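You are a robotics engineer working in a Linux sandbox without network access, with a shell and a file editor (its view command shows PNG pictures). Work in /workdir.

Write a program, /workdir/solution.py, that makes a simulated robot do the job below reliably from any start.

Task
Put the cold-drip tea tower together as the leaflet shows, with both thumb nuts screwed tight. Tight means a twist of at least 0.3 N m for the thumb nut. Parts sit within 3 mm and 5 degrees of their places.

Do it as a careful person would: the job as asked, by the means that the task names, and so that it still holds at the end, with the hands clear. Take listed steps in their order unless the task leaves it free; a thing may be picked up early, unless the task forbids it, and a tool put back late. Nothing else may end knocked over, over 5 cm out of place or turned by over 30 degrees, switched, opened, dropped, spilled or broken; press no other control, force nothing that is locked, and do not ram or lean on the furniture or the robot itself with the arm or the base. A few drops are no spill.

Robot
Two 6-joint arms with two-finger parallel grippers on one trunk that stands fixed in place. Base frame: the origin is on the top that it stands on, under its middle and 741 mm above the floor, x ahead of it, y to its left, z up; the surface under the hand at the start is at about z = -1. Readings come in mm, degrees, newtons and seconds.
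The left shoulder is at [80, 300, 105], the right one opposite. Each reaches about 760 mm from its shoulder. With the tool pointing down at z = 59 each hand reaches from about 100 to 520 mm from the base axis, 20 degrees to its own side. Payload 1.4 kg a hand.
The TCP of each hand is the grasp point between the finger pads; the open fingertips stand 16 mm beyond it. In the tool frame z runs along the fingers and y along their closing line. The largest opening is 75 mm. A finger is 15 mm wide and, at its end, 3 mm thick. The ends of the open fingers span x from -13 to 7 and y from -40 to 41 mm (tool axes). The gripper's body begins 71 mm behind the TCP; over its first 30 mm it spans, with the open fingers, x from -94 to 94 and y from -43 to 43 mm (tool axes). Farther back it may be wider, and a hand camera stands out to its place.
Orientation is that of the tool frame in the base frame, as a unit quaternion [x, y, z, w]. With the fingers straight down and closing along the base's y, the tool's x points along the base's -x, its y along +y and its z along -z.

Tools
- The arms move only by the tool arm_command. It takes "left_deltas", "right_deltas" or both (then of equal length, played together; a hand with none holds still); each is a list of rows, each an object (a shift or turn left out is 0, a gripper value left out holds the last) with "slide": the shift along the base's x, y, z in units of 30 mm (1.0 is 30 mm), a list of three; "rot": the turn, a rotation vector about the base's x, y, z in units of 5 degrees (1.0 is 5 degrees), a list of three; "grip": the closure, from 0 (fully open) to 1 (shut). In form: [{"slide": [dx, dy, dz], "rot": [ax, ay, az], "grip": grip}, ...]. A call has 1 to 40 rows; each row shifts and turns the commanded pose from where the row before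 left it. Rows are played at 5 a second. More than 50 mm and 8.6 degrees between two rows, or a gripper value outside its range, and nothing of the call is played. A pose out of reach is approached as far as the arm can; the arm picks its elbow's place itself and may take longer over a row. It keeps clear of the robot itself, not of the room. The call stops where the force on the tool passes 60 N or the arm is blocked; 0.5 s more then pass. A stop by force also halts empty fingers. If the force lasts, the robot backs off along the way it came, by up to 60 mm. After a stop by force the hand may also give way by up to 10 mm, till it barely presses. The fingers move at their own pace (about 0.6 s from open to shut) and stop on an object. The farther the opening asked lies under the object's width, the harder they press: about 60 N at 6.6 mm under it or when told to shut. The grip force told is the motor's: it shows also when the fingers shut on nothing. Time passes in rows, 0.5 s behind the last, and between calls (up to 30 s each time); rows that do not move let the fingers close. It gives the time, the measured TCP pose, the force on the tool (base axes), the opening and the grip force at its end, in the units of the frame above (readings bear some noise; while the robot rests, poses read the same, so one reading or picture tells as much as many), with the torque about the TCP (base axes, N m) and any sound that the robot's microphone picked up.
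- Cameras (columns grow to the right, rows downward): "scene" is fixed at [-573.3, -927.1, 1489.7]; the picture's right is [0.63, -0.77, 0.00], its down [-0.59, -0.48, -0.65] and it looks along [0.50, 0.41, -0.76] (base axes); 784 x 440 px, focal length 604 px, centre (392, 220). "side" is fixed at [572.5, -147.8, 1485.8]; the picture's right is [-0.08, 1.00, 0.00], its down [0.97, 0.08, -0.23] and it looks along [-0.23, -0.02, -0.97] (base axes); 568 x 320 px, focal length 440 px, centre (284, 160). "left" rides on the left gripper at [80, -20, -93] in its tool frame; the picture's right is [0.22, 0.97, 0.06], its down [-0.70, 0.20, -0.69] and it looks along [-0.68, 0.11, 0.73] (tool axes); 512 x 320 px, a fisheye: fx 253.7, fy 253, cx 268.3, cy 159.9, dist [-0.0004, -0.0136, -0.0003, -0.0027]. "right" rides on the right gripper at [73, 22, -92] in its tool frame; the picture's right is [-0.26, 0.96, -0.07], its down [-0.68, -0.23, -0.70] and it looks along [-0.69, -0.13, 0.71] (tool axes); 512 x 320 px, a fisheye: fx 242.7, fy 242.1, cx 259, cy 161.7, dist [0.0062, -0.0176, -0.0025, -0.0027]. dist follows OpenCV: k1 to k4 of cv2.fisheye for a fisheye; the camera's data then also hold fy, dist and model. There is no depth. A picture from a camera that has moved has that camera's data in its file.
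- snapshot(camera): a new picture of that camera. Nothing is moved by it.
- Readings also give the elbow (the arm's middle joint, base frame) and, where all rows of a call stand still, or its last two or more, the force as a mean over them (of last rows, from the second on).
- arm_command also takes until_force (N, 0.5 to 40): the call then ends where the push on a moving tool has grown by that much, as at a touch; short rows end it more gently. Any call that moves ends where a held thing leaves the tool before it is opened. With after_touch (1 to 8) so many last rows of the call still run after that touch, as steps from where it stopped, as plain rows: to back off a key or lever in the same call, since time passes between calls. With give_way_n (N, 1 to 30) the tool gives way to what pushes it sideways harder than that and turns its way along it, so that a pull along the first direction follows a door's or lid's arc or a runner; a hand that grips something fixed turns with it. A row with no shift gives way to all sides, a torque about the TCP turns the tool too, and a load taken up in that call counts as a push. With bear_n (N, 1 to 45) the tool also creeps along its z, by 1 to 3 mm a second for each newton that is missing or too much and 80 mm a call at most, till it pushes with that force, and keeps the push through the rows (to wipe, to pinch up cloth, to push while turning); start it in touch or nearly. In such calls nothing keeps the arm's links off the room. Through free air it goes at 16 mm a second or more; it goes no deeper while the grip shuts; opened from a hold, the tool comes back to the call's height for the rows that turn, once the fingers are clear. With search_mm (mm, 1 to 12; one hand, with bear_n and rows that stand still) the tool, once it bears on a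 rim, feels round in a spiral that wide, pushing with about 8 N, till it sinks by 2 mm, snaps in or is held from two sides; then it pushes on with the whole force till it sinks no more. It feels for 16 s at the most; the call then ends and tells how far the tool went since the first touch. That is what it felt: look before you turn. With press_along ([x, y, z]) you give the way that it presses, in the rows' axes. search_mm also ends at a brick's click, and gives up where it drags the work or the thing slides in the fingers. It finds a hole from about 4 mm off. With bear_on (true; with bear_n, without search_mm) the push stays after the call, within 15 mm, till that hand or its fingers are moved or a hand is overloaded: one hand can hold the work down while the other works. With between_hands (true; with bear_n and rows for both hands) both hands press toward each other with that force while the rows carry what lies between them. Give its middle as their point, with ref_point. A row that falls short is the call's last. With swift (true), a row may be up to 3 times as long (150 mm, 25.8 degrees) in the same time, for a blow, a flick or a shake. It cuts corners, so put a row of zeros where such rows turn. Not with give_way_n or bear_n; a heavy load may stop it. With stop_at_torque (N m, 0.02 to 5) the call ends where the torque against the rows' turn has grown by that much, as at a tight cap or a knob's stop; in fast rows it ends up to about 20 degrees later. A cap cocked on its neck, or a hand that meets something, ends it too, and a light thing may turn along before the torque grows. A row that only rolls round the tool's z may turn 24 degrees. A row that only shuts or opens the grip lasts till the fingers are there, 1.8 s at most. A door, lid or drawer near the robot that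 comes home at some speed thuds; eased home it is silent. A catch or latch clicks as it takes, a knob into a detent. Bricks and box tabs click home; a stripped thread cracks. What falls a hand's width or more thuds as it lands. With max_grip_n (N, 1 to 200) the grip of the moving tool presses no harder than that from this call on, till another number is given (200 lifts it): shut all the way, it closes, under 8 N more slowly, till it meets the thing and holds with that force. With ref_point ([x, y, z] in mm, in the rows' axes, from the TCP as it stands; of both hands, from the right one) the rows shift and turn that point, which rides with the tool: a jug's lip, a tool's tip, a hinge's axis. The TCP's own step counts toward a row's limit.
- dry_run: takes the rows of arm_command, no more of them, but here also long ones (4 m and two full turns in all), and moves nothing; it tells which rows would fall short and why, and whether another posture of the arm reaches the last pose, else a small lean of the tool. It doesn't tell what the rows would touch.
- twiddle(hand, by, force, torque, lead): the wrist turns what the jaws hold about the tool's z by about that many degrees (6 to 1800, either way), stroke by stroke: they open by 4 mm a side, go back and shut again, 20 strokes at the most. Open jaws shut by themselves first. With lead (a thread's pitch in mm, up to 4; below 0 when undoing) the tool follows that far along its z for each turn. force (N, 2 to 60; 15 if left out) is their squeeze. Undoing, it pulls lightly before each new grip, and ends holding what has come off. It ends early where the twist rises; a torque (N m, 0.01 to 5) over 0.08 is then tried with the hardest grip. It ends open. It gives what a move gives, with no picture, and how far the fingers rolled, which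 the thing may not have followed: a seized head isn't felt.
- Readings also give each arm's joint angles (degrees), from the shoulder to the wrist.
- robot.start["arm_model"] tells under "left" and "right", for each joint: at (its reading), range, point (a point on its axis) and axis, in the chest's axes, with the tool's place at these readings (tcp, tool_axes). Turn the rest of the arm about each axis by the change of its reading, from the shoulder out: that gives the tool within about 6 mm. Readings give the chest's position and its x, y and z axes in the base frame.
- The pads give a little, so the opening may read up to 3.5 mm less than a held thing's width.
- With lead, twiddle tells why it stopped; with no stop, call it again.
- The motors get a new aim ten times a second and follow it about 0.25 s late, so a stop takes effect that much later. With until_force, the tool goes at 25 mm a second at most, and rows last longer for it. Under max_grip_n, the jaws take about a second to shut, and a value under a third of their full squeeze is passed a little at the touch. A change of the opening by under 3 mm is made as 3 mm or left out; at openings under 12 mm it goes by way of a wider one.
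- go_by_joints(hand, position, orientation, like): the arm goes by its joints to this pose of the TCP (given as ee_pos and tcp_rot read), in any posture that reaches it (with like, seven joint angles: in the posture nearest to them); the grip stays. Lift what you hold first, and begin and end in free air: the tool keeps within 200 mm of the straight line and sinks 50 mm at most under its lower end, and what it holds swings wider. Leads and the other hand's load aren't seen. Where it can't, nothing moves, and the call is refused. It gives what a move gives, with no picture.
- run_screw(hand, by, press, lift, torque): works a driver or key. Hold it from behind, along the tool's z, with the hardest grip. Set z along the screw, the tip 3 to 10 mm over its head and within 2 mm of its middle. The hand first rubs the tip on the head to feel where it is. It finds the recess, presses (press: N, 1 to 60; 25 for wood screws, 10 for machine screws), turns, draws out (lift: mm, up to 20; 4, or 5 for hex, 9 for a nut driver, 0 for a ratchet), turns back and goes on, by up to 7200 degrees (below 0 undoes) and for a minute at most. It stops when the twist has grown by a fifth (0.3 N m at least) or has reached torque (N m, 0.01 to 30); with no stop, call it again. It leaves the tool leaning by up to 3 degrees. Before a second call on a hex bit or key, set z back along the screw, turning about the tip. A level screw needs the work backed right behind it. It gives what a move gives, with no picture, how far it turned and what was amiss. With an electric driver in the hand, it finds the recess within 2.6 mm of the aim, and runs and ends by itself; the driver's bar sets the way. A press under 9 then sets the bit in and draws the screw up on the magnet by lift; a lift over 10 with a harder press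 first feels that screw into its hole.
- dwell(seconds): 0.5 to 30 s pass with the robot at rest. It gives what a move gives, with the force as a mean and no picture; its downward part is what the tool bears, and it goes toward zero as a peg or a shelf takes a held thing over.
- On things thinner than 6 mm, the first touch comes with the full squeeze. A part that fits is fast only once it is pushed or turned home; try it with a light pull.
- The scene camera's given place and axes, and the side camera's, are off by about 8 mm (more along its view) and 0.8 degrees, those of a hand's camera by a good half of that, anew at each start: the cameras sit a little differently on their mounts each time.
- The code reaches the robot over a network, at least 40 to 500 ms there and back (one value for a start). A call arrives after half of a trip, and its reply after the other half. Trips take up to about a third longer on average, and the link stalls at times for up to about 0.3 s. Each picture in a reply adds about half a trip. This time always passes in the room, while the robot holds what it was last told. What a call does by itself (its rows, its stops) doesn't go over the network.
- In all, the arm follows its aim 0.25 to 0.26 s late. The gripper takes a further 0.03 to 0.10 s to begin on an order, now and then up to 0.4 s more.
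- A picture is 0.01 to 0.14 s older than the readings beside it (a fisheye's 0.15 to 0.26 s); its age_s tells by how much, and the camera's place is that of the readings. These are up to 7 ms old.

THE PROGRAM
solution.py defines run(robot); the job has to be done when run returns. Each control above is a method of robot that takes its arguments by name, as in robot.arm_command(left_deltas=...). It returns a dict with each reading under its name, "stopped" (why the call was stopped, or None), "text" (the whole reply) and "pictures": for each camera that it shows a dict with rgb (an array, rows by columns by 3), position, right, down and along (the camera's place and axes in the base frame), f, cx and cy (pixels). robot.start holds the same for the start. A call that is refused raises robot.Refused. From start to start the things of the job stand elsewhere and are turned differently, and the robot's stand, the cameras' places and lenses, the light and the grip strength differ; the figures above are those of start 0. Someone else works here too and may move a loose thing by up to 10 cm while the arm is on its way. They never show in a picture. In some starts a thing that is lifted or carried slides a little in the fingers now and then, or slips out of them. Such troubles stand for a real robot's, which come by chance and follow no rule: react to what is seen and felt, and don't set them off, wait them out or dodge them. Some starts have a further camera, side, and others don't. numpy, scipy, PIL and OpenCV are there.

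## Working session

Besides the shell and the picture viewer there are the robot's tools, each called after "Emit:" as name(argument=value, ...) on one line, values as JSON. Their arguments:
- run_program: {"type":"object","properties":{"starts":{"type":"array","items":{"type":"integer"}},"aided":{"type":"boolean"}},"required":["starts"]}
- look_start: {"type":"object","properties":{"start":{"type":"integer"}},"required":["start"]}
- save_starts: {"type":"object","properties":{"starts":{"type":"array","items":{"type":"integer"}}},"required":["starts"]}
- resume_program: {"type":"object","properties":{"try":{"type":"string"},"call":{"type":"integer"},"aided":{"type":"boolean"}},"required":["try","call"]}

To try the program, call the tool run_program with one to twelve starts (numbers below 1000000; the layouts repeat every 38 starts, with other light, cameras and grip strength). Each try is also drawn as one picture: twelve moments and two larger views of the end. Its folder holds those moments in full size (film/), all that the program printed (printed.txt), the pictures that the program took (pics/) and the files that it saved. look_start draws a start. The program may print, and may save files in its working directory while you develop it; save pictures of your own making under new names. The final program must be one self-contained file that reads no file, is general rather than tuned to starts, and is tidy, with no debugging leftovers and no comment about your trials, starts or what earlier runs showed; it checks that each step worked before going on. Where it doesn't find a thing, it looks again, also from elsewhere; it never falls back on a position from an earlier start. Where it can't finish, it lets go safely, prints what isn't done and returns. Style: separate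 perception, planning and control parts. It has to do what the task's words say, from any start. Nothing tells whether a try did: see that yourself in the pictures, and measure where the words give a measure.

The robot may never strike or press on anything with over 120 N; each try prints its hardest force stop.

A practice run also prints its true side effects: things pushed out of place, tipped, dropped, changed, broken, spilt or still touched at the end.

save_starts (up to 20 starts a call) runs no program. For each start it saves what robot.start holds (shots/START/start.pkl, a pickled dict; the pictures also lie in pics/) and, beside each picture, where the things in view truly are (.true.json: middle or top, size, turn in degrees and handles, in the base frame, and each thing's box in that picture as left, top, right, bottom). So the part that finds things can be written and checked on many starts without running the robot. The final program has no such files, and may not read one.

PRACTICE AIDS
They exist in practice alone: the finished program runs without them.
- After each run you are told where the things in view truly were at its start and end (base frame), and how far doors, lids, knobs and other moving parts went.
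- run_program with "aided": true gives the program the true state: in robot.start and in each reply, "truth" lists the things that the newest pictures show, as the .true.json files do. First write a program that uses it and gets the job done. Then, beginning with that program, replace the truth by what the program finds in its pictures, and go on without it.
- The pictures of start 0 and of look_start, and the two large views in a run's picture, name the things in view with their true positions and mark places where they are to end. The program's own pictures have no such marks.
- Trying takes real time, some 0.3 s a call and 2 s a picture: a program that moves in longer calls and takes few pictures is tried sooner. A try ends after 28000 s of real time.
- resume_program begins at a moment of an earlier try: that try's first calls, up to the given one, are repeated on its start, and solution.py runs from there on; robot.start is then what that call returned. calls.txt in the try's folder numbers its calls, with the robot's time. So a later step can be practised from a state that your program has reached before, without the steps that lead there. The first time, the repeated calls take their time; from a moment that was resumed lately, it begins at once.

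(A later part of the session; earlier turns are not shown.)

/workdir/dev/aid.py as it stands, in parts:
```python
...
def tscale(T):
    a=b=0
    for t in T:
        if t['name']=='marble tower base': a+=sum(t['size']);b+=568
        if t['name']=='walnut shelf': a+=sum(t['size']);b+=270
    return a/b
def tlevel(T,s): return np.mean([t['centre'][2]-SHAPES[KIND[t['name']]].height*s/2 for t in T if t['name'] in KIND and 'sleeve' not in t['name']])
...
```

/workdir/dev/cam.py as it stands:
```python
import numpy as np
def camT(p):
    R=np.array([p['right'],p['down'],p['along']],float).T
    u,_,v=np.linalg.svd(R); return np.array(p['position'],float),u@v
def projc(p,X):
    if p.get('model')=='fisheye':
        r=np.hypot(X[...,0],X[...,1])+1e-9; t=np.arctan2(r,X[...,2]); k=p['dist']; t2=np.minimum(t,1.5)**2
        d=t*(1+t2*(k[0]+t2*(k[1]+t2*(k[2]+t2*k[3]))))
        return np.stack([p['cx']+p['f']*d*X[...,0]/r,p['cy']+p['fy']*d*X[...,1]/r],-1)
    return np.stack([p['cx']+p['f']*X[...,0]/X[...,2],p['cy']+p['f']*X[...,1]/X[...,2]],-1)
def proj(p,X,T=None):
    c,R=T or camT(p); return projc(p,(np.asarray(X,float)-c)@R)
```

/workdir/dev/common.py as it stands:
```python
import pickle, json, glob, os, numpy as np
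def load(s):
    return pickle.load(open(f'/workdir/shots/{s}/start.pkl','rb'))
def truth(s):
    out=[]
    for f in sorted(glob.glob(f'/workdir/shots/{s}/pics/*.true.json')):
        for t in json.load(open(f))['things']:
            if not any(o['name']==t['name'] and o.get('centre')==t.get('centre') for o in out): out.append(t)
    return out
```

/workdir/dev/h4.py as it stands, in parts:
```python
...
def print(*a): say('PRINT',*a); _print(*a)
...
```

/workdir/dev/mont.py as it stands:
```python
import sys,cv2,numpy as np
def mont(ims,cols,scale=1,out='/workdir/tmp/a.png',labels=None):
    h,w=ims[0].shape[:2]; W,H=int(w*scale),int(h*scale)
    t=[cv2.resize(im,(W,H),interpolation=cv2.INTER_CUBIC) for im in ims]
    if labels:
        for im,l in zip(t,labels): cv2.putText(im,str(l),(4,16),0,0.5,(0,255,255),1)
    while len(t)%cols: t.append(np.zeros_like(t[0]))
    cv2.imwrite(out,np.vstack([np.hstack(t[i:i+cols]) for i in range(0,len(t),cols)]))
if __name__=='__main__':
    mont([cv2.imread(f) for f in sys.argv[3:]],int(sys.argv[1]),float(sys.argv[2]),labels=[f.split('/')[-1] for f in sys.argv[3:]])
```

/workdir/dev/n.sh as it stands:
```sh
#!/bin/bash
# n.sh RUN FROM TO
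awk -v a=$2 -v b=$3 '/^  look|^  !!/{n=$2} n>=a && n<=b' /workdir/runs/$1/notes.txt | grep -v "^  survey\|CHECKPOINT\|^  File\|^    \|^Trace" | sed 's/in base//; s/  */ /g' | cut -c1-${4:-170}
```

```bash
cd /workdir && dev/n.sh 026_start5 44 58; echo; dev/n.sh 026_start9 46 125 150 | head -50; echo; dev/n.sh 026_start7 42 100 150| head -30
```

```text
 look 46 r t152 gap58.1 [-2.9 -3.0 -1.7] | carafe 142%/129 [-127.5 -228.5 5.3] lean 0.0 err[ 2.0 -2.6 -0.8]
 look 49 r t156 gap58.1 [-0.3 1.5 2.6] | carafe 100%/193 [-127.9 -229.3 5.3] lean 0.0 err[ 2.4 -2.9 -0.3]
 look 51 r t158 gap58.1 [-0.1 1.7 2.3] | carafe 93%/216 [-127.9 -229.6 5.3] lean 0.0 err[ 2.7 -2.9 -0.2]
 look 54 r t163 gap39.2 [ 0.6 0.0 -3.4] | carafe 98%/191 [-129.5 -227.7 42.3] lean 0.8 err[ 2.5 -2.2 0.7]
 !! 55 arm_command ['stopped in row 5 (right hand): the held thing left the tool; the commanded pose is now the measured one']
PRINT carafe: the right arm was stopped on its way: stopped in row 5 (right hand): the held thing left the tool; the commanded pose is now the measured one
 look 58 r t175 gap0.0 [-0.3 1.2 0.4] | base 97% err[ 1.0 -2.2 -4.6]

 look 48 r t173 gap58.1 [ 2.3 -1.3 2.0] | carafe 116%/84 [-252.8 -218.2 7.1] lean 0.0 err[0.2 0.3 0.1] | base 66% err[ 0.6 2.4 -6.7]
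 look 51 r t178 gap58.1 [-0.4 -0.9 1.4] | carafe 91%/178 [-252.7 -218.1 7.1] lean 0.0 err[ 0.0 0.5 -0.0] | base 50% err[ 0.6 2.4 -6.7]
 look 53 r t182 gap58.1 [-0.1 -0.6 2.8] | carafe 58%/208 [-252.4 -217.9 7.0] lean 0.0 err[ 0.0 0.8 -0.1] | base 55% err[ 0.6 2.4 -6.8]
 look 58 r t190 gap39.1 [-1.3 0.5 -3.8] | carafe 122%/178 [-250.9 -217.4 42.7] lean 1.5 err[ 0.4 0.3 -0.4] tilt1 | base 52% err[ 0.6 2.4 -6.8]
 look 61 r t202 gap39.1 [0.3 4.3 1.6] | carafe 98%/178 [-1.2 2.2 56.3] lean 1.2 err[ 1.2 2.4 -1.0] tilt3 | base 81% err[ 0.9 2.3 -6.7]
 look 63 r t206 gap39.1 [0.9 3.6 1.0] | carafe 107%/177 [-1.1 1.0 26.2] lean 0.7 err[ 1.2 1.8 -0.3] tilt2 | base 62% err[ 1.0 2.2 -6.7]
 look 66 r t209 gap39.1 [-0.1 -3.8 -2.4] | carafe 110%/174 [ 0.9 -0.1 27.6] lean 0.5 err[1.2 2.0 0.1] tilt1 | base 60% err[ 1.0 2.2 -6.7]
 look 70 r t214 gap39.1 [ 0.6 4.0 -0.1] | carafe 122%/175 [-0.6 1.2 26.0] lean 0.4 err[ 1.1 2.2 -0.4] tilt2 | base 61% err[ 1.0 2.2 -6.7]
 look 76 r t220 gap39.1 [0.7 3.0 0.2] | carafe 109%/176 [-0.7 -0.6 25.9] lean 0.4 err[ 1.3 2.6 -0.5] tilt2 | base 60% err[ 1.0 2.2 -6.7]
 look 78 r t223 gap39.1 [ 0.9 -1.1 -3.9] | carafe 100%/177 [-0.1 -1.3 26.4] lean 0.7 err[1.9 2.0 0.0] tilt2 | base 64% err[ 1.1 2.2 -6.7]
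 look 80 r t225 gap39.1 [-0.7 -0.4 -3.0] | carafe 103%/177 [ 0.3 0.1 26.2] lean 0.1 err[ 2.1 1.7 -0.2] tilt2 | base 61% err[ 1.1 2.2 -6.7]
 look 82 r t229 gap39.1 [-1.6 -3.5 3.9] | carafe 90%/180 [ 1.9 -3.6 23.5] lean 1.2 err[ 3.8 2.4 -0.8] tilt2 | base 59% err[ 1.6 2.1 -6.7]
 look 85 r t232 gap39.1 [-0.2 -4.3 -1.2] | carafe 119%/180 [-0.5 0.7 24.8] lean 0.9 err[ 2.4 3.0 -0.6] tilt2 | base 59% err[ 1.5 2.1 -6.7]
 look 91 r t239 gap39.1 [ 0.2 4.2 -0.6] | carafe 123%/179 [-0.8 0.9 25.9] lean 0.3 err[ 1.7 2.7 -0.4] tilt2 | base 62% err[ 1.4 2.0 -6.6]
 look 93 r t241 gap39.1 [-0.8 -3.5 -1.6] | carafe 120%/177 [ 0.3 -0.4 27.1] lean 0.3 err[ 2.8 2.3 -0.3] tilt2 | base 61% err[ 1.4 2.0 -6.6]
 look 95 r t245 gap38.8 [-1.3 1.7 8.5] | carafe 104%/177 [ 1.5 -5.0 24.2] lean 3.0 err[ 2.8 2.1 -0.1] tilt2 | base 60% err[ 1.8 1.9 -6.6]
 look 101 r t251 gap38.8 [-0.5 2.5 1.3] | carafe 92%/183 [ 0.9 -4.7 25.3] lean 0.5 err[5.3 2.5 0.0] tilt5 | base 62% err[ 1.6 1.9 -6.6]
 look 107 r t258 gap38.8 [ 0.3 -5.0 1.8] | carafe 107%/177 [ 1.7 -1.4 27.4] lean 0.7 err[5.0 1.9 0.0] tilt5 | base 61% err[ 1.5 2.0 -6.6]
 look 113 r t264 gap38.8 [1.1 1.6 4.7] | carafe 99%/180 [ 0.7 -0.2 28.0] lean 0.9 err[4.7 2.6 0.7] tilt5 | base 61% err[ 1.5 2.0 -6.6]
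 look 119 r t271 gap38.8 [1.4 4.4 5.0] | carafe 109%/183 [-0.1 1.9 28.6] lean 0.8 err[1.3 2.4 1.2] tilt6 | base 66% err[ 1.5 1.9 -6.6]
 look 121 r t273 gap38.8 [-0.2 3.5 4.3] | carafe 103%/175 [ 0.5 0.1 27.8] lean 0.4 err[2.3 2.4 1.4] tilt8 | base 62% err[ 1.5 1.9 -6.6]
 look 124 r t277 gap38.8 [-1.6 -5.1 2.9] | carafe 105%/175 [ 0.8 -0.0 28.0] lean 0.1 err[2.0 2.7 1.7] tilt9 | base 61% err[ 1.5 2.0 -6.6]

 look 45 r t166 gap57.0 [-0.4 -0.1 3.8] | carafe 129%/128 [-103.3 -537.7 9.9] lean 0.0 err[-0.2 -2.1 1.2]
 look 48 r t171 gap57.0 [-1.9 0.6 1.1] | carafe 107%/204 [-105.0 -539.7 9.8] lean 0.0 err[-0.7 -4.4 1.2]
 look 50 r t174 gap57.0 [-3.7 4.1 -0.3] | carafe 70%/230 [-105.7 -541.2 9.8] lean 0.0 err[-0.8 -5.8 1.3]
 look 54 r t181 gap39.4 [ 0.2 0.1 -4.4] | carafe 76%/207 [-108.3 -538.1 43.0] lean 0.5 err[-0.9 -5.0 2.1] tilt1
 look 57 r t200 gap39.4 [-5.2 0.4 -2.3] | carafe 78%/208 [ 1.5 -1.2 55.5] lean 0.7 err[0.2 1.5 0.4] tilt1 | base 58% err[ 0.6 0.6 -6.9]
 look 60 r t206 gap39.4 [-0.3 1.3 -0.2] | carafe 89%/204 [ 0.4 2.6 26.3] lean 4.1 err[0.5 1.0 1.3] tilt1 | base 52% err[ 0.6 0.6 -6.8]
 look 63 r t210 gap39.4 [-3.6 -0.7 -3.2] | carafe 78%/207 [ 0.1 1.0 27.5] lean 0.9 err[-0.3 0.9 1.6] tilt4 | base 50% err[ 0.6 0.6 -6.8]
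 look 65 r t213 gap39.4 [ 4.2 -0.7 -0.1] | carafe 76%/204 [ 0.5 1.5 27.3] lean 0.7 err[-0.3 1.6 1.5] tilt5 | base 50% err[ 0.6 0.6 -6.7]
 look 68 r t217 gap39.4 [-4.5 0.0 0.7] | carafe 89%/203 [-1.3 -1.9 25.6] lean 3.6 err[-0.8 0.0 -0.2] tilt5 | base 54% err[ 0.6 0.6 -6.7]
 look 74 r t224 gap39.4 [-4.9 1.4 -1.8] | carafe 76%/206 [-0.8 0.5 25.4] lean 0.3 err[-0.1 -0.5 -0.3] tilt1 | base 54% err[ 0.7 0.6 -6.7]
 look 76 r t227 gap39.2 [ 2.3 0.2 -2.4] | carafe 94%/201 [-0.4 0.6 27.3] lean 3.9 err[ 0.8 -2.8 1.4] tilt1 | base 53% err[ 0.6 0.6 -6.7]
 look 78 r t231 gap39.2 [ 1.8 -2.6 10.7] | carafe 71%/191 [ 0.2 3.4 26.5] lean 5.6 err[-0.2 0.7 -0.4] tilt9 | base 50% err[ 0.7 0.5 -6.7]
 look 84 r t239 gap39.2 [ 4.4 -2.1 -0.3] | carafe 93%/191 [ 0.4 -1.1 26.4] lean 0.9 err[-0.0 -0.8 0.7] tilt2 | base 49% err[ 0.7 0.6 -6.6]
 look 87 r t243 gap39.2 [-1.0 -0.3 -2.1] | carafe 90%/195 [ 0.4 -0.6 26.5] lean 0.5 err[ 0.0 -0.5 -0.2] tilt1 | base 48% err[ 0.7 0.6 -6.6]
 look 89 r t247 gap39.2 [-0.9 -1.1 7.6] | carafe 39%/196 [ 0.4 7.2 24.4] lean 2.4 err[-1.0 2.5 -0.2] tilt2 | base 49% err[ 0.7 0.6 -6.6]
 look 95 r t254 gap39.0 [ 0.0 -1.0 -2.5] | carafe 98%/193 [ 0.5 -1.9 26.5] lean 0.7 err[-0.2 -0.4 0.9] tilt2 | base 47% err[ 0.7 0.6 -6.6]
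 look 98 r t258 gap39.0 [ 5.2 -0.1 -0.7] | carafe 92%/193 [ 1.0 -0.4 25.5] lean 0.0 err[-0.3 0.6 -0.1] tilt1 | base 48% err[ 0.7 0.6 -6.6]
 look 100 r t262 gap39.0 [-0.4 -2.3 8.9] | carafe 83%/191 [ 4.1 5.2 26.1] lean 2.9 err[-0.7 5.4 1.4] tilt3 | base 47% err[ 0.7 0.6 -6.6]
```

```bash
cd /workdir && cat dev/ov.py dev/lib.py | head -90; cat src/b_robot.py | sed -n 100,189p
```

```text
from lib import *
L=getlog(sys.argv[1]); ims=[]
for n in map(int,sys.argv[2:]):
    b,v=recview(L,n); ims.append(overlay(v,b)); print(n,[(p.kind,'%.2f/%d'%m) for p,m in v.matches.items() if m.length])
ims=[cv2.resize(i,(896,560),interpolation=cv2.INTER_AREA) for i in ims]+[np.zeros((560,896,3),np.uint8)]*(len(ims)%2)
cv2.imwrite('/workdir/tmp/a.png',np.vstack([np.hstack(ims[i:i+2]) for i in range(0,len(ims),2)]))
import os; os.environ['OPENBLAS_NUM_THREADS']='1'
import glob as _g
for _f in sorted(_g.glob('/workdir/src/*.py'))+['/workdir/dev/aid.py']: exec(compile(open(_f).read(),_f,'exec'))
import pickle,json,glob,os,sys,time
from common import load,truth
from cam import camT,proj,projc
from mont import mont
np.set_printoptions(precision=2,suppress=True,linewidth=200)
rpose=read_pose
def getlog(run): return pickle.load(open(f'/workdir/runs/{run}/log.pkl','rb'))
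def logview(L,n):
    o=L[n][2]; d=o['rec']; shot=dict(o['pictures'][d['hand']])
    if isinstance(shot['rgb'],str): shot['rgb']=np.ascontiguousarray(cv2.imread(shot['rgb'])[...,::-1])
    return View(d['hand'],Lens(shot),d['joints'],d['gaps'],Picture(shot['rgb']))
def setparts(b,parts):
    for p,(k,c,l) in zip(b.kit,parts): p.carrier=b.kit[c] if isinstance(c,int) else c; p.local=l
def recview(L,n):
    d=L[n][2]['rec']; b=Belief(L[0][2]); b.covariance*=0; v=logview(L,n)
    if 'matches' in d:
        setparts(b,d['parts']); b.state=d['state'].copy(); v.matches={p:Match(*m) for p,m in zip(b.kit,d['matches'])}; return b,v
    P=[]
    for k,c,l in d['parts']: P.append([p for p in b.kit if p.kind==k and p not in P][0])
    b.state[:62]=d['state'][:62]
    for i,(p,(k,c,l)) in enumerate(zip(P,d['parts'])): p.carrier=P[c] if isinstance(c,int) else c; p.local=l; b.state[p.slot]=d['state'][62+6*i:68+6*i]
    return b,v
def ck(run,tag='0'):
    d=pickle.load(open(f'/workdir/runs/{run}/ck_{tag}.pkl','rb')); b=Belief(getlog(run)[0][2]); setparts(b,d['parts']); b.state,b.covariance=d['state'],d['cov']; H={}
    for k,v in d['heaps'].items(): H[k]=Heap.__new__(Heap); H[k].__dict__.update(v)
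    return b,H
def report(b,T):
    O=tobjs(T,tscale(T)); out=[]
    for p in b.kit:
        if not p.located: out.append(p.kind+':MISSING'); continue
        k,G=min(O,key=lambda o:norm(o[1][:2,3]-b.frame(p)[:2,3])+5*(o[0]!=p.kind)); d=norm(G[:2,3]-b.frame(p)[:2,3])
        out.append('%.0f'%d if k==p.kind and d<12 else '%s:?(%s %.0f)'%(p.kind,k,d))
    return ' '.join(out)
def profile(b,v,part,R,z0,z1,k=12):
    F,s=v.poses(b,[part])[part]; eye=inverse(F)[:3,3]; side=unit(np.cross(EZ,eye))
    x,z=np.meshgrid(np.arange(-R,R,1/k),np.arange(z1,z0,-1/k)); P=x[...,None]*side+z[...,None]*EZ
    u=v.lens.project(apply(F,P.reshape(-1,3)*s)).reshape(x.shape+(2,)).astype(np.float32)
    im=cv2.remap(np.clip(255*(v.picture.rgb[...,::-1]/255.)**.7,0,255).astype(np.uint8),u,None,cv2.INTER_CUBIC)
    pts=part.shape.outline(eye/s)[0]; n=unit(eye*[1,1,0]); e=eye/s; t=(-e@n)/((pts-e)@n); q=e+t[:,None]*(pts-e)
    for p in q: cv2.circle(im,(int((p@side+R)*k),int((z1-p[2])*k)),1,(255,0,255),-1)
    for zz in range(int(np.ceil(z0/5)*5),int(z1),5): cv2.line(im,(0,int((z1-zz)*k)),(8,int((z1-zz)*k)),(0,255,255)); cv2.putText(im,str(zz),(10,int((z1-zz)*k)+4),0,.35,(0,255,255))
    return im
def world(st):
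    s0=load(st); T=truth(st); b=Belief(s0); s=tscale(T); b.state[60]=s; b.state[61]=tlevel(T,s)
    for k,F in tobjs(T,s): b.put([p for p in b.kit if p.kind==k and not p.located][0],TABLE,F,on_table(1))
    reg=(TruthTerrain(T).distance((CELLS+20*EZ).reshape(-1,3)).reshape(CELLS.shape[:2])<8)|(CELLS[...,1]<min(-520,min(F[1,3] for k,F in tobjs(T,s))-70))
    return s0,T,b,[Heap(reg,150,295)]
        """The torques that the arm's own weight puts on its joints, in N m."""
        points, axes, frames = self.axes(q)
        torque = np.zeros(np.shape(q))
        for i, ((mass, centre), frame) in enumerate(zip(self.MASSES, frames)):
            lever = apply(frame, centre)[..., None, :] - points
            twist = lever[..., 0] * axes[..., 1] - lever[..., 1] * axes[..., 0]
            torque[..., :i + 2] += 0.00981 * mass * twist[..., :i + 2]
        return torque

    def bend(self, load, errors):
        return errors[..., self.OFFSET] + errors[..., self.FLEX] * load + self.PLAY * np.tanh(load / 0.05)

    def stand(self, errors):
        """The arm's own frame, which is set so that the TCP reads about true at rest."""
        tip = self.tool(self.rest_joints + self.bend(self.rest_load, errors))[..., :3, 3]
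        return nudged(pose(self.rest[:3, 3]), errors[..., self.STAND]) @ pose(-tip)

    def true_frames(self, q, errors):
        stand = self.stand(errors)
        bent = q + self.bend(self.load(q), errors) + errors[..., self.DRIFT]
        return [stand @ frame for frame in self.frames(bent)]

    def joints_for(self, tool, errors):
        """The joints to be read when the tool truly is at a pose, and their room."""
        bent, room = self.solve(inverse(self.stand(errors)) @ tool)
        q = bent - self.bend(self.load(bent - errors[self.OFFSET]), errors) - errors[self.DRIFT]
        return q, np.minimum(room, self.solve(self.tool(q))[1])

    def mount(self, errors):
        return nudged(self.bracket, errors[..., self.MOUNT])


def read_pose(reply, hand):
    return pose(reply[hand + "_ee_pos"], Rotation.from_quat(reply[hand + "_tcp_rot"]).as_matrix())


def camera_pose(picture):
    axes = np.array([picture["right"], picture["down"], picture["along"]], float).T
    return pose(picture["position"], Rotation.from_matrix(axes).as_matrix())


def beads(start, end, radius, count):
    """Spheres (x, y, z, r) along a line."""
    return np.c_[np.linspace(start, end, count), np.broadcast_to(radius, count)]


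TRUNK_BODY = np.r_[beads((0, 0, 0), (0, 0, 60), 70, 2), beads((0, 0, 120), (0, 0, 760), 38, 17)]
UPPER_ARM_BODY = beads((0, 0, 10), (0, 0, 264), [52, 42, 36, 36, 36, 42, 52], 7)
FOREARM_BODY = beads((20, 0, 50), (245, 0, 60), [48, 36, 33, 33, 33, 33, 36, 44], 8)
WRIST_BODY = np.array([[30, 0, -30, 36], [60, 0, -74, 42.0]])
PALM_BODY = np.concatenate([beads((-44, 0, -172), (-44, 0, -105), 35, 4), [[-82, 0, -98, 20]]]
                           + [beads((-5, y, -77), (-83, y, -77), 15, 5) for y in (-33, -11, 11, 33)])
FINGER_BODY = np.concatenate(
    [beads((6 - r, r, z), (far, r, z), r, 3) for z, r, far in
     ((15, 1.5, -3), (10, 2, -7), (4, 2.5, -12), (-4, 3.2, -19), (-13, 4.2, -26), (-24, 6.5, -34), (-37, 9.5, -44))]
    + [beads((-2, y, -55), (-87, y, -57), 9, 6) for y in (9, 20)] + [[[-62, 13, -48, 10]]])
ROUGH_HAND_BODY = np.array([[0, 0, -10, 50], [-40, 0, -75, 75], [-44, 0, -160, 40], [70, 0, -105, 55.0]])
FINGER_OUTLINE = np.array([[-57.6, 2.7, -43], [-25.2, 0.4, -7], [-5.7, -0.4, 13.6], [3.8, 0.1, 16.4],
                           [6, 2.6, 16.7], [6.3, 7.6, -12.3], [6.1, 25, -53.5], [1.4, 27.1, -61.7]])
PAD = np.array([-2.0, 0.0, 6.0])


def foot_distance(points):
    """How far points are from the blocks on which the arms stand."""
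    side = corner_distance(np.abs(points[..., 0] - 60) - 44, np.abs(np.abs(points[..., 1]) - 300) - 110)
    return corner_distance(side, points[..., 2] - 62)


def both_fingers(rows, gap):
    """Points or spheres of one finger, repeated for the two fingers at an opening."""
    one, other = rows.copy(), rows.copy()
    one[:, 1], other[:, 1] = rows[:, 1] + gap / 2, -rows[:, 1] - gap / 2
    return np.r_[one, other]


def hand_body(gap, camera):
    """Spheres, in the tool frame, that cover fingers, palm, camera and its stalk."""
    housing = apply(camera, (0, 0, -12))
    return np.r_[both_fingers(FINGER_BODY, gap), PALM_BODY, [[*housing, 16]],
                 beads((-10, 0, -125), housing, 7, 7)]


def moved(frame, spheres):
    centres = apply(frame, spheres[:, :3])
    return np.concatenate([centres, np.broadcast_to(spheres[:, 3:], centres.shape[:-1] + (1,))], -1)


def arm_body(frames):
    links = UPPER_ARM_BODY, FOREARM_BODY, WRIST_BODY
    return np.concatenate([moved(frame, link) for frame, link in zip(frames, links)], -2)
```

```bash
cd /workdir/dev && python ov.py 026_start9 61 82 101 124 && cp ../tmp/a.png ../tmp/a9.png && python ov.py 026_start7 50 57 78 89
```

```text
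61 [('base', '0.82/979'), ('tall beaker', '0.74/294'), ('short beaker', '0.65/279'), ('press', '1.17/200'), ('carafe', '0.99/178'), ('nut', '0.92/70'), ('nut', '0.53/66')]
82 [('base', '0.59/1302'), ('tall beaker', '0.75/294'), ('short beaker', '0.59/281'), ('press', '1.09/205'), ('carafe', '0.91/180'), ('nut', '0.80/119'), ('nut', '0.37/66')]
101 [('base', '0.63/1324'), ('tall beaker', '0.75/296'), ('short beaker', '0.59/283'), ('press', '1.13/206'), ('carafe', '0.92/183'), ('nut', '0.67/119'), ('nut', '0.36/66')]
124 [('base', '0.62/1309'), ('tall beaker', '0.74/299'), ('short beaker', '0.56/285'), ('press', '1.10/208'), ('carafe', '1.05/175'), ('nut', '0.73/120'), ('nut', '0.35/66')]
50 [('lid', '1.38/34'), ('carafe', '0.70/230')]
57 [('base', '0.59/1287'), ('shelf', '0.96/307'), ('shelf', '0.80/311'), ('board', '0.99/158'), ('sleeve', '0.67/90'), ('sleeve', '0.50/96'), ('carafe', '0.78/208')]
78 [('base', '0.51/1416'), ('shelf', '1.02/335'), ('shelf', '0.71/308'), ('board', '0.70/162'), ('sleeve', '0.47/93'), ('sleeve', '0.29/100'), ('carafe', '0.72/191')]
89 [('base', '0.50/1380'), ('shelf', '0.93/323'), ('shelf', '0.66/286'), ('board', '0.85/162'), ('sleeve', '0.43/81'), ('sleeve', '0.28/87'), ('carafe', '0.40/196')]
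```

View /workdir/tmp/a9.png

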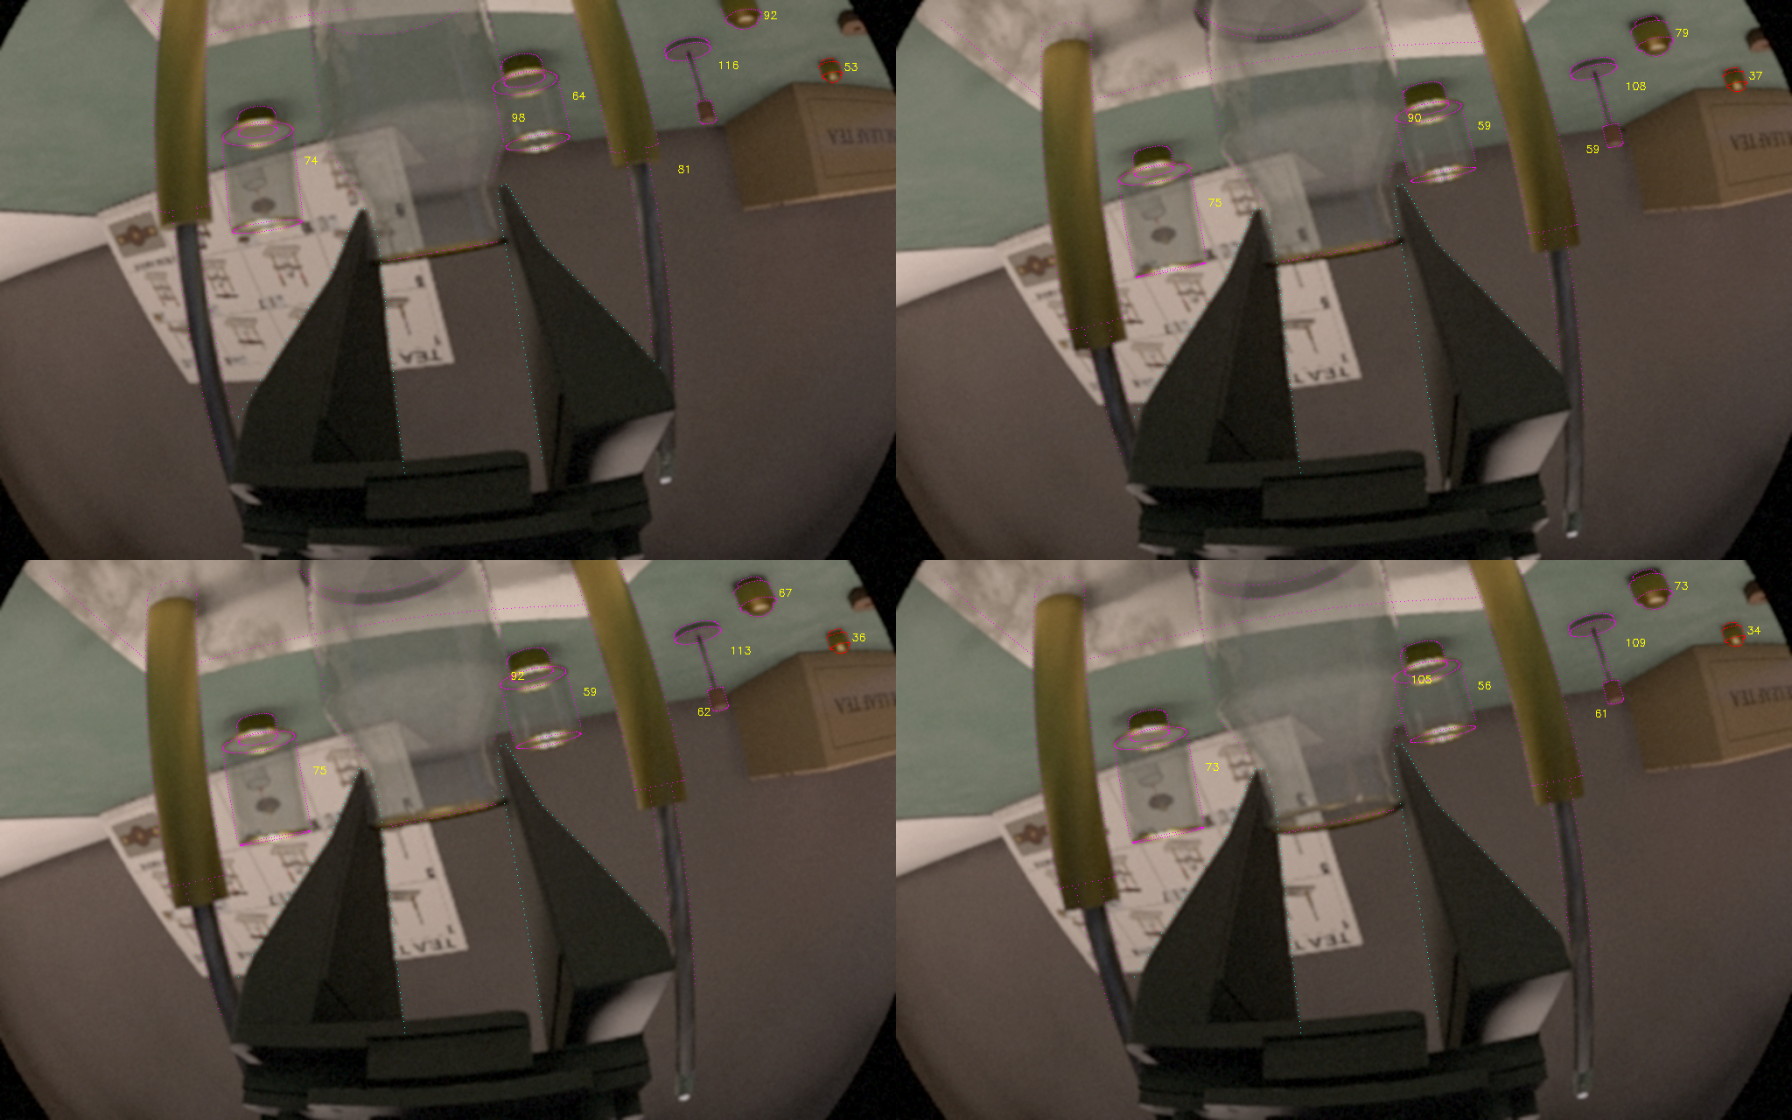

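View /workdir/tmp/a.png

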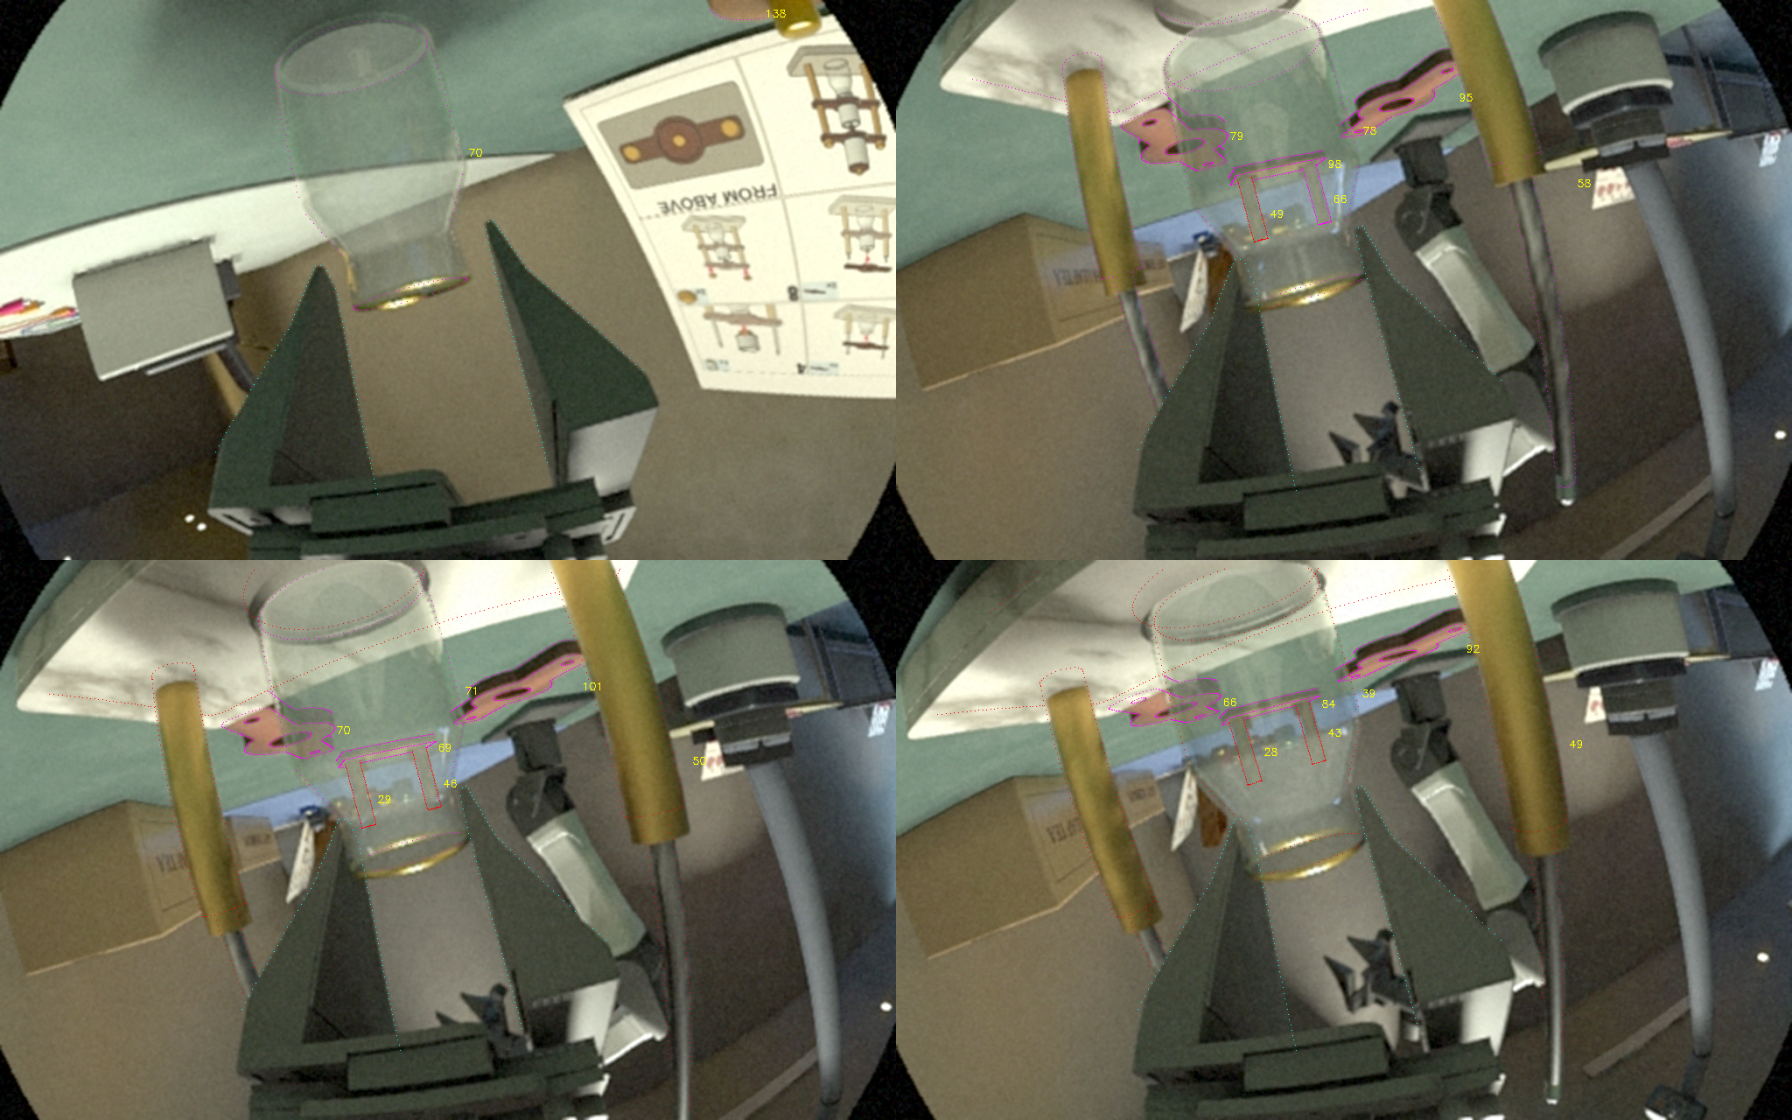

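```bash
cd /workdir/dev && cat aid.py | head -40; cat > t1.py <<'E'
from lib import *
for st in sorted(map(int,os.listdir('/workdir/shots'))):
    T=truth(st); s=tscale(T); lv=tlevel(T,s)
    B=[t for t in T if 'base' in t['name']][0]
    C=[t for t in T if 'carafe' in t['name']][0]
    print(st,'s%.3f lv%.1f'%(s,lv),np.array(B['size'])/s,'bottom %.1f'%(B['centre'][2]-B['size'][2]/2),'carafe bottom %.1f'%(C['centre'][2]-C['size'][2]/2),B['centre'][:2])
E
python t1.py; for s in 0 2 3 4 5 6 7 8 9 10 11 12; do echo $s $(grep -m1 -B1 "CHECKPOINT 0" ../runs/026_start$s/notes.txt | head -1| cut -c1-10) $(grep "| base" ../runs/026_start$s/notes.txt | sed 's/.*| base//' | sed -n '1p;4p;10p;30p'); done
```

```text
KIND={'marble tower base':'base','glass carafe':'carafe','walnut shelf':'shelf','short glass beaker':'short beaker','tall glass beaker':'tall beaker','leaf press':'press','walnut lid':'lid','brass sleeve':'sleeve','thumb nut':'nut','peg board':'board'}
def tscale(T):
    a=b=0
    for t in T:
        if t['name']=='marble tower base': a+=sum(t['size']);b+=568
        if t['name']=='walnut shelf': a+=sum(t['size']);b+=270
    return a/b
def tlevel(T,s): return np.mean([t['centre'][2]-SHAPES[KIND[t['name']]].height*s/2 for t in T if t['name'] in KIND and 'sleeve' not in t['name']])
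def tobjs(T,s):
    z=tlevel(T,s)
    return [(KIND[t['name']],upright((*t['centre'][:2],z+10*s*('sleeve' in t['name'])),(t['yaw']+90*('peg' in t['name']))*DEG)) for t in T if t['name'] in KIND]
def overlay(view,belief,sc=2,label=''):
    im=cv2.resize(np.clip(255*(view.picture.rgb[...,::-1]/255.)**.7,0,255).astype(np.uint8),None,fx=sc,fy=sc,interpolation=cv2.INTER_CUBIC)
    E={**(view.edges(belief,belief.parts) if belief.parts else {}),**view.edges(belief,[FINGERS])}
    for th,t in traces_of(view,belief,E).items():
        m=view.match(th); u=np.round((t.pixels[view.lens.shows(t.pixels)]+.5)*sc-.5).astype(int); col=(255,0,255) if m.seen else (0,0,255) if th!=FINGERS else (255,255,0); im[u[:,1],u[:,0]]=col
        if m.length and len(u): cv2.putText(im,'%d'%(100*m.share),(int(u[:,0].max())+2,int(u[:,1].mean())),0,.4,(0,255,255))
    cv2.putText(im,label,(4,im.shape[0]-8),0,.6,(0,255,255))
    return im
class TruthTerrain:
    def __init__(s,T): s.b=[(inverse(upright(t['centre'],t['yaw']*DEG)),np.array(t['size'])/2) for t in T if t['name'] not in KIND]+[(pose((-900,0,0)),np.array([100,2000,2000]))]
    def distance(s,p):
        best=np.full(len(p),999.)
        for B,h in s.b:
            o=np.abs(apply(B,p))-h; best=np.minimum(best,corner_distance(corner_distance(o[:,0],o[:,1]),o[:,2]))
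        return best
0 s1.011 lv-0.7 [209.73 119.7  238.42] bottom -0.5 carafe bottom -0.5 [214.0, -149.0]
1 s1.008 lv-5.3 [210.29 120.03 238.07] bottom -5.0 carafe bottom -5.5 [262.0, -67.0]
2 s1.016 lv-1.6 [210.58 120.05 238.13] bottom -1.0 carafe bottom -2.0 [250.0, -68.0]
3 s1.038 lv-1.9 [210.04 120.43 237.98] bottom -1.5 carafe bottom -2.0 [248.0, 181.0]
4 s1.005 lv-5.2 [210.05 120.46 237.93] bottom -4.5 carafe bottom -5.5 [239.0, -134.0]
5 s0.963 lv-5.5 [209.76 120.46 237.8 ] bottom -5.5 carafe bottom -5.5 [227.0, -131.0]
6 s0.949 lv-2.7 [210.65 120.07 238.03] bottom -3.0 carafe bottom -3.0 [249.0, -116.0]
7 s0.955 lv-9.5 [209.45 120.43 237.73] bottom -9.5 carafe bottom -9.0 [287.0, -106.0]
8 s1.059 lv-3.0 [209.7  119.96 238.04] bottom -3.0 carafe bottom -2.5 [302.0, -137.0]
9 s0.970 lv-0.7 [210.26 119.56 238.09] bottom -0.5 carafe bottom -1.0 [268.0, 66.0]
10 s1.023 lv-9.5 [210.07 120.18 238.41] bottom -10.0 carafe bottom -9.0 [317.0, -142.0]
11 s0.930 lv-1.7 [209.77 120.48 237.74] bottom -1.5 carafe bottom -2.0 [316.0, 198.0]
12 s0.956 lv-7.5 [210.3  120.32 237.5 ] bottom -7.5 carafe bottom -7.0 [325.0, 87.0]
13 s1.023 lv-0.9 [210.26 120.29 237.64] bottom -0.5 carafe bottom -1.0 [258.0, 41.0]
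14 s0.989 lv-6.4 [210.28 120.3  237.57] bottom -6.5 carafe bottom -6.5 [357.0, 173.0]
15 s1.000 lv-9.1 [210. 120. 238.] bottom -9.0 carafe bottom -9.0 [268.0, 3.0]
16 s0.933 lv-6.3 [210.03 120.02 237.89] bottom -6.0 carafe bottom -6.0 [192.0, -54.0]
17 s1.023 lv-7.5 [210.26 120.29 237.64] bottom -7.5 carafe bottom -7.0 [219.0, -154.0]
18 s0.934 lv-7.6 [209.82 119.9  238.73] bottom -7.5 carafe bottom -7.5 [218.0, 132.0]
19 s1.069 lv-2.3 [210.38 119.68 237.5 ] bottom -2.0 carafe bottom -2.0 [517.0, 13.0]
20 s1.000 lv-4.8 [210. 120. 238.] bottom -5.0 carafe bottom -4.0 [229.0, 216.0]
21 s1.028 lv-4.3 [210.12 120.63 238.33] bottom -4.5 carafe bottom -4.5 [260.0, 47.0]
22 s1.027 lv-3.7 [210.31 119.76 238.54] bottom -3.5 carafe bottom -3.5 [216.0, -51.0]
23 s0.957 lv-2.1 [210.1  120.21 238.32] bottom -2.0 carafe bottom -2.0 [310.0, -77.0]
24 s1.051 lv-0.1 [209.42 119.94 237.97] bottom 0.0 carafe bottom -0.5 [217.0, -136.0]
25 s1.027 lv-2.1 [210.31 119.76 238.54] bottom -2.5 carafe bottom -2.5 [275.0, -51.0]
26 s1.013 lv-2.3 [210.34 120.48 237.99] bottom -2.5 carafe bottom -1.5 [258.0, 19.0]
27 s0.988 lv-8.0 [209.46 120.41 237.79] bottom -8.5 carafe bottom -7.5 [394.0, -118.0]
28 s0.987 lv-1.3 [209.65 119.51 238.01] bottom -1.5 carafe bottom -1.5 [286.0, -158.0]
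29 s0.925 lv-8.5 [209.71 119.99 237.81] bottom -8.0 carafe bottom -9.0 [510.0, -95.0]
30 s0.985 lv-2.3 [210.23 119.84 237.65] bottom -2.0 carafe bottom -2.5 [471.0, 141.0]
31 s0.933 lv-4.7 [210.03 120.02 237.89] bottom -5.0 carafe bottom -4.0 [287.0, -32.0]
32 s1.060 lv-9.1 [210.46 119.86 237.83] bottom -9.0 carafe bottom -9.0 [228.0, 88.0]
33 s0.933 lv-9.7 [210.03 120.02 237.89] bottom -10.0 carafe bottom -9.0 [400.0, 46.0]
34 s0.974 lv-9.8 [209.48 120.14 238.24] bottom -10.0 carafe bottom -10.0 [235.0, -158.0]
35 s1.067 lv-3.4 [209.98 119.99 238.1 ] bottom -4.0 carafe bottom -3.0 [455.0, 100.0]
36 s1.065 lv-3.9 [209.39 120.19 237.56] bottom -3.5 carafe bottom -4.0 [452.0, 39.0]
37 s1.028 lv-7.9 [210.12 120.63 238.33] bottom -7.5 carafe bottom -7.5 [532.0, -186.0]
38 s1.011 lv-0.7 [209.73 119.7  238.42] bottom -0.5 carafe bottom -0.5 [214.0, -149.0]
39 s1.008 lv-5.3 [210.29 120.03 238.07] bottom -5.0 carafe bottom -5.5 [262.0, -67.0]
76 s1.011 lv-0.7 [209.73 119.7  238.42] bottom -0.5 carafe bottom -0.5 [214.0, -149.0]
0 look 68 92% err[ 0.5 -2.9 -2.6] 88% err[ 1.5 -2.3 -2.3] 102% err[ 1.1 -2.4 -2.0] 72% err[ 1.0 -2.3 -1.4]
2 look 43 94% err[-0.6 4.1 1.6] 66% err[0.7 4.1 4.1] 107% err[-0.1 3.8 3.9] 102% err[0.3 4.0 1.9]
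3 look 43 102% err[-2.3 1.4 0.7] 76% err[-1.3 2.0 2.1] 84% err[-1.2 2.5 1.7] 77% err[-1.6 2.0 1.3]
4 look 45 90% err[ 0.2 1.5 -0.8] 110% err[-0.9 0.2 -2.2] 109% err[-0.0 0.7 -1.7] 100% err[ 0.0 1.1 -1.1]
5 look 43 90% err[ 1.5 -1.7 -2.5] 103% err[-0.8 2.1 -4.7] 94% err[-0.2 -2.6 -4.6] 89% err[ 0.9 -4.2 -3.7]
6 look 43 95% err[ 0.9 2.1 -2.8] 108% err[ 0.3 -0.5 -0.6] 108% err[ 0.1 -0.5 -0.6] 96% err[ 0.0 0.1 -0.3]
7 look 41 101% err[ 0.7 -0.5 -3.4] 50% err[ 0.6 0.6 -6.8] 49% err[ 0.7 0.6 -6.6] 49% err[ 0.6 0.6 -6.7]
8 look 41 99% err[ 1.3 1.4 -2.6] 95% err[ 0.3 1.3 -1.9] 102% err[ 0.4 1.8 -0.9] 100% err[ 0.5 1.5 -0.8]
9 look 45 86% err[ 4.2 1.8 -7.4] 93% err[-0.3 6.0 -3.9] 62% err[ 1.0 2.2 -6.7] 64% err[ 1.5 1.8 -6.6]
10 look 45 82% err[-0.6 -0.5 0.4] 106% err[ 0.2 -1.0 -1.6] 58% err[ 0.5 -1.0 -3.6] 33% err[ 0.7 -1.4 -4.0]
11 look 39 102% err[ 0.6 -0.1 -1.7] 93% err[ 0.5 0.0 -1.8] 104% err[ 0.8 0.2 -1.8] 95% err[ 0.9 -0.3 -1.3]
12 look 41 101% err[0.8 0.1 0.2] 63% err[ 1.1 0.1 -3.7] 62% err[ 1.1 0.6 -3.6]
```

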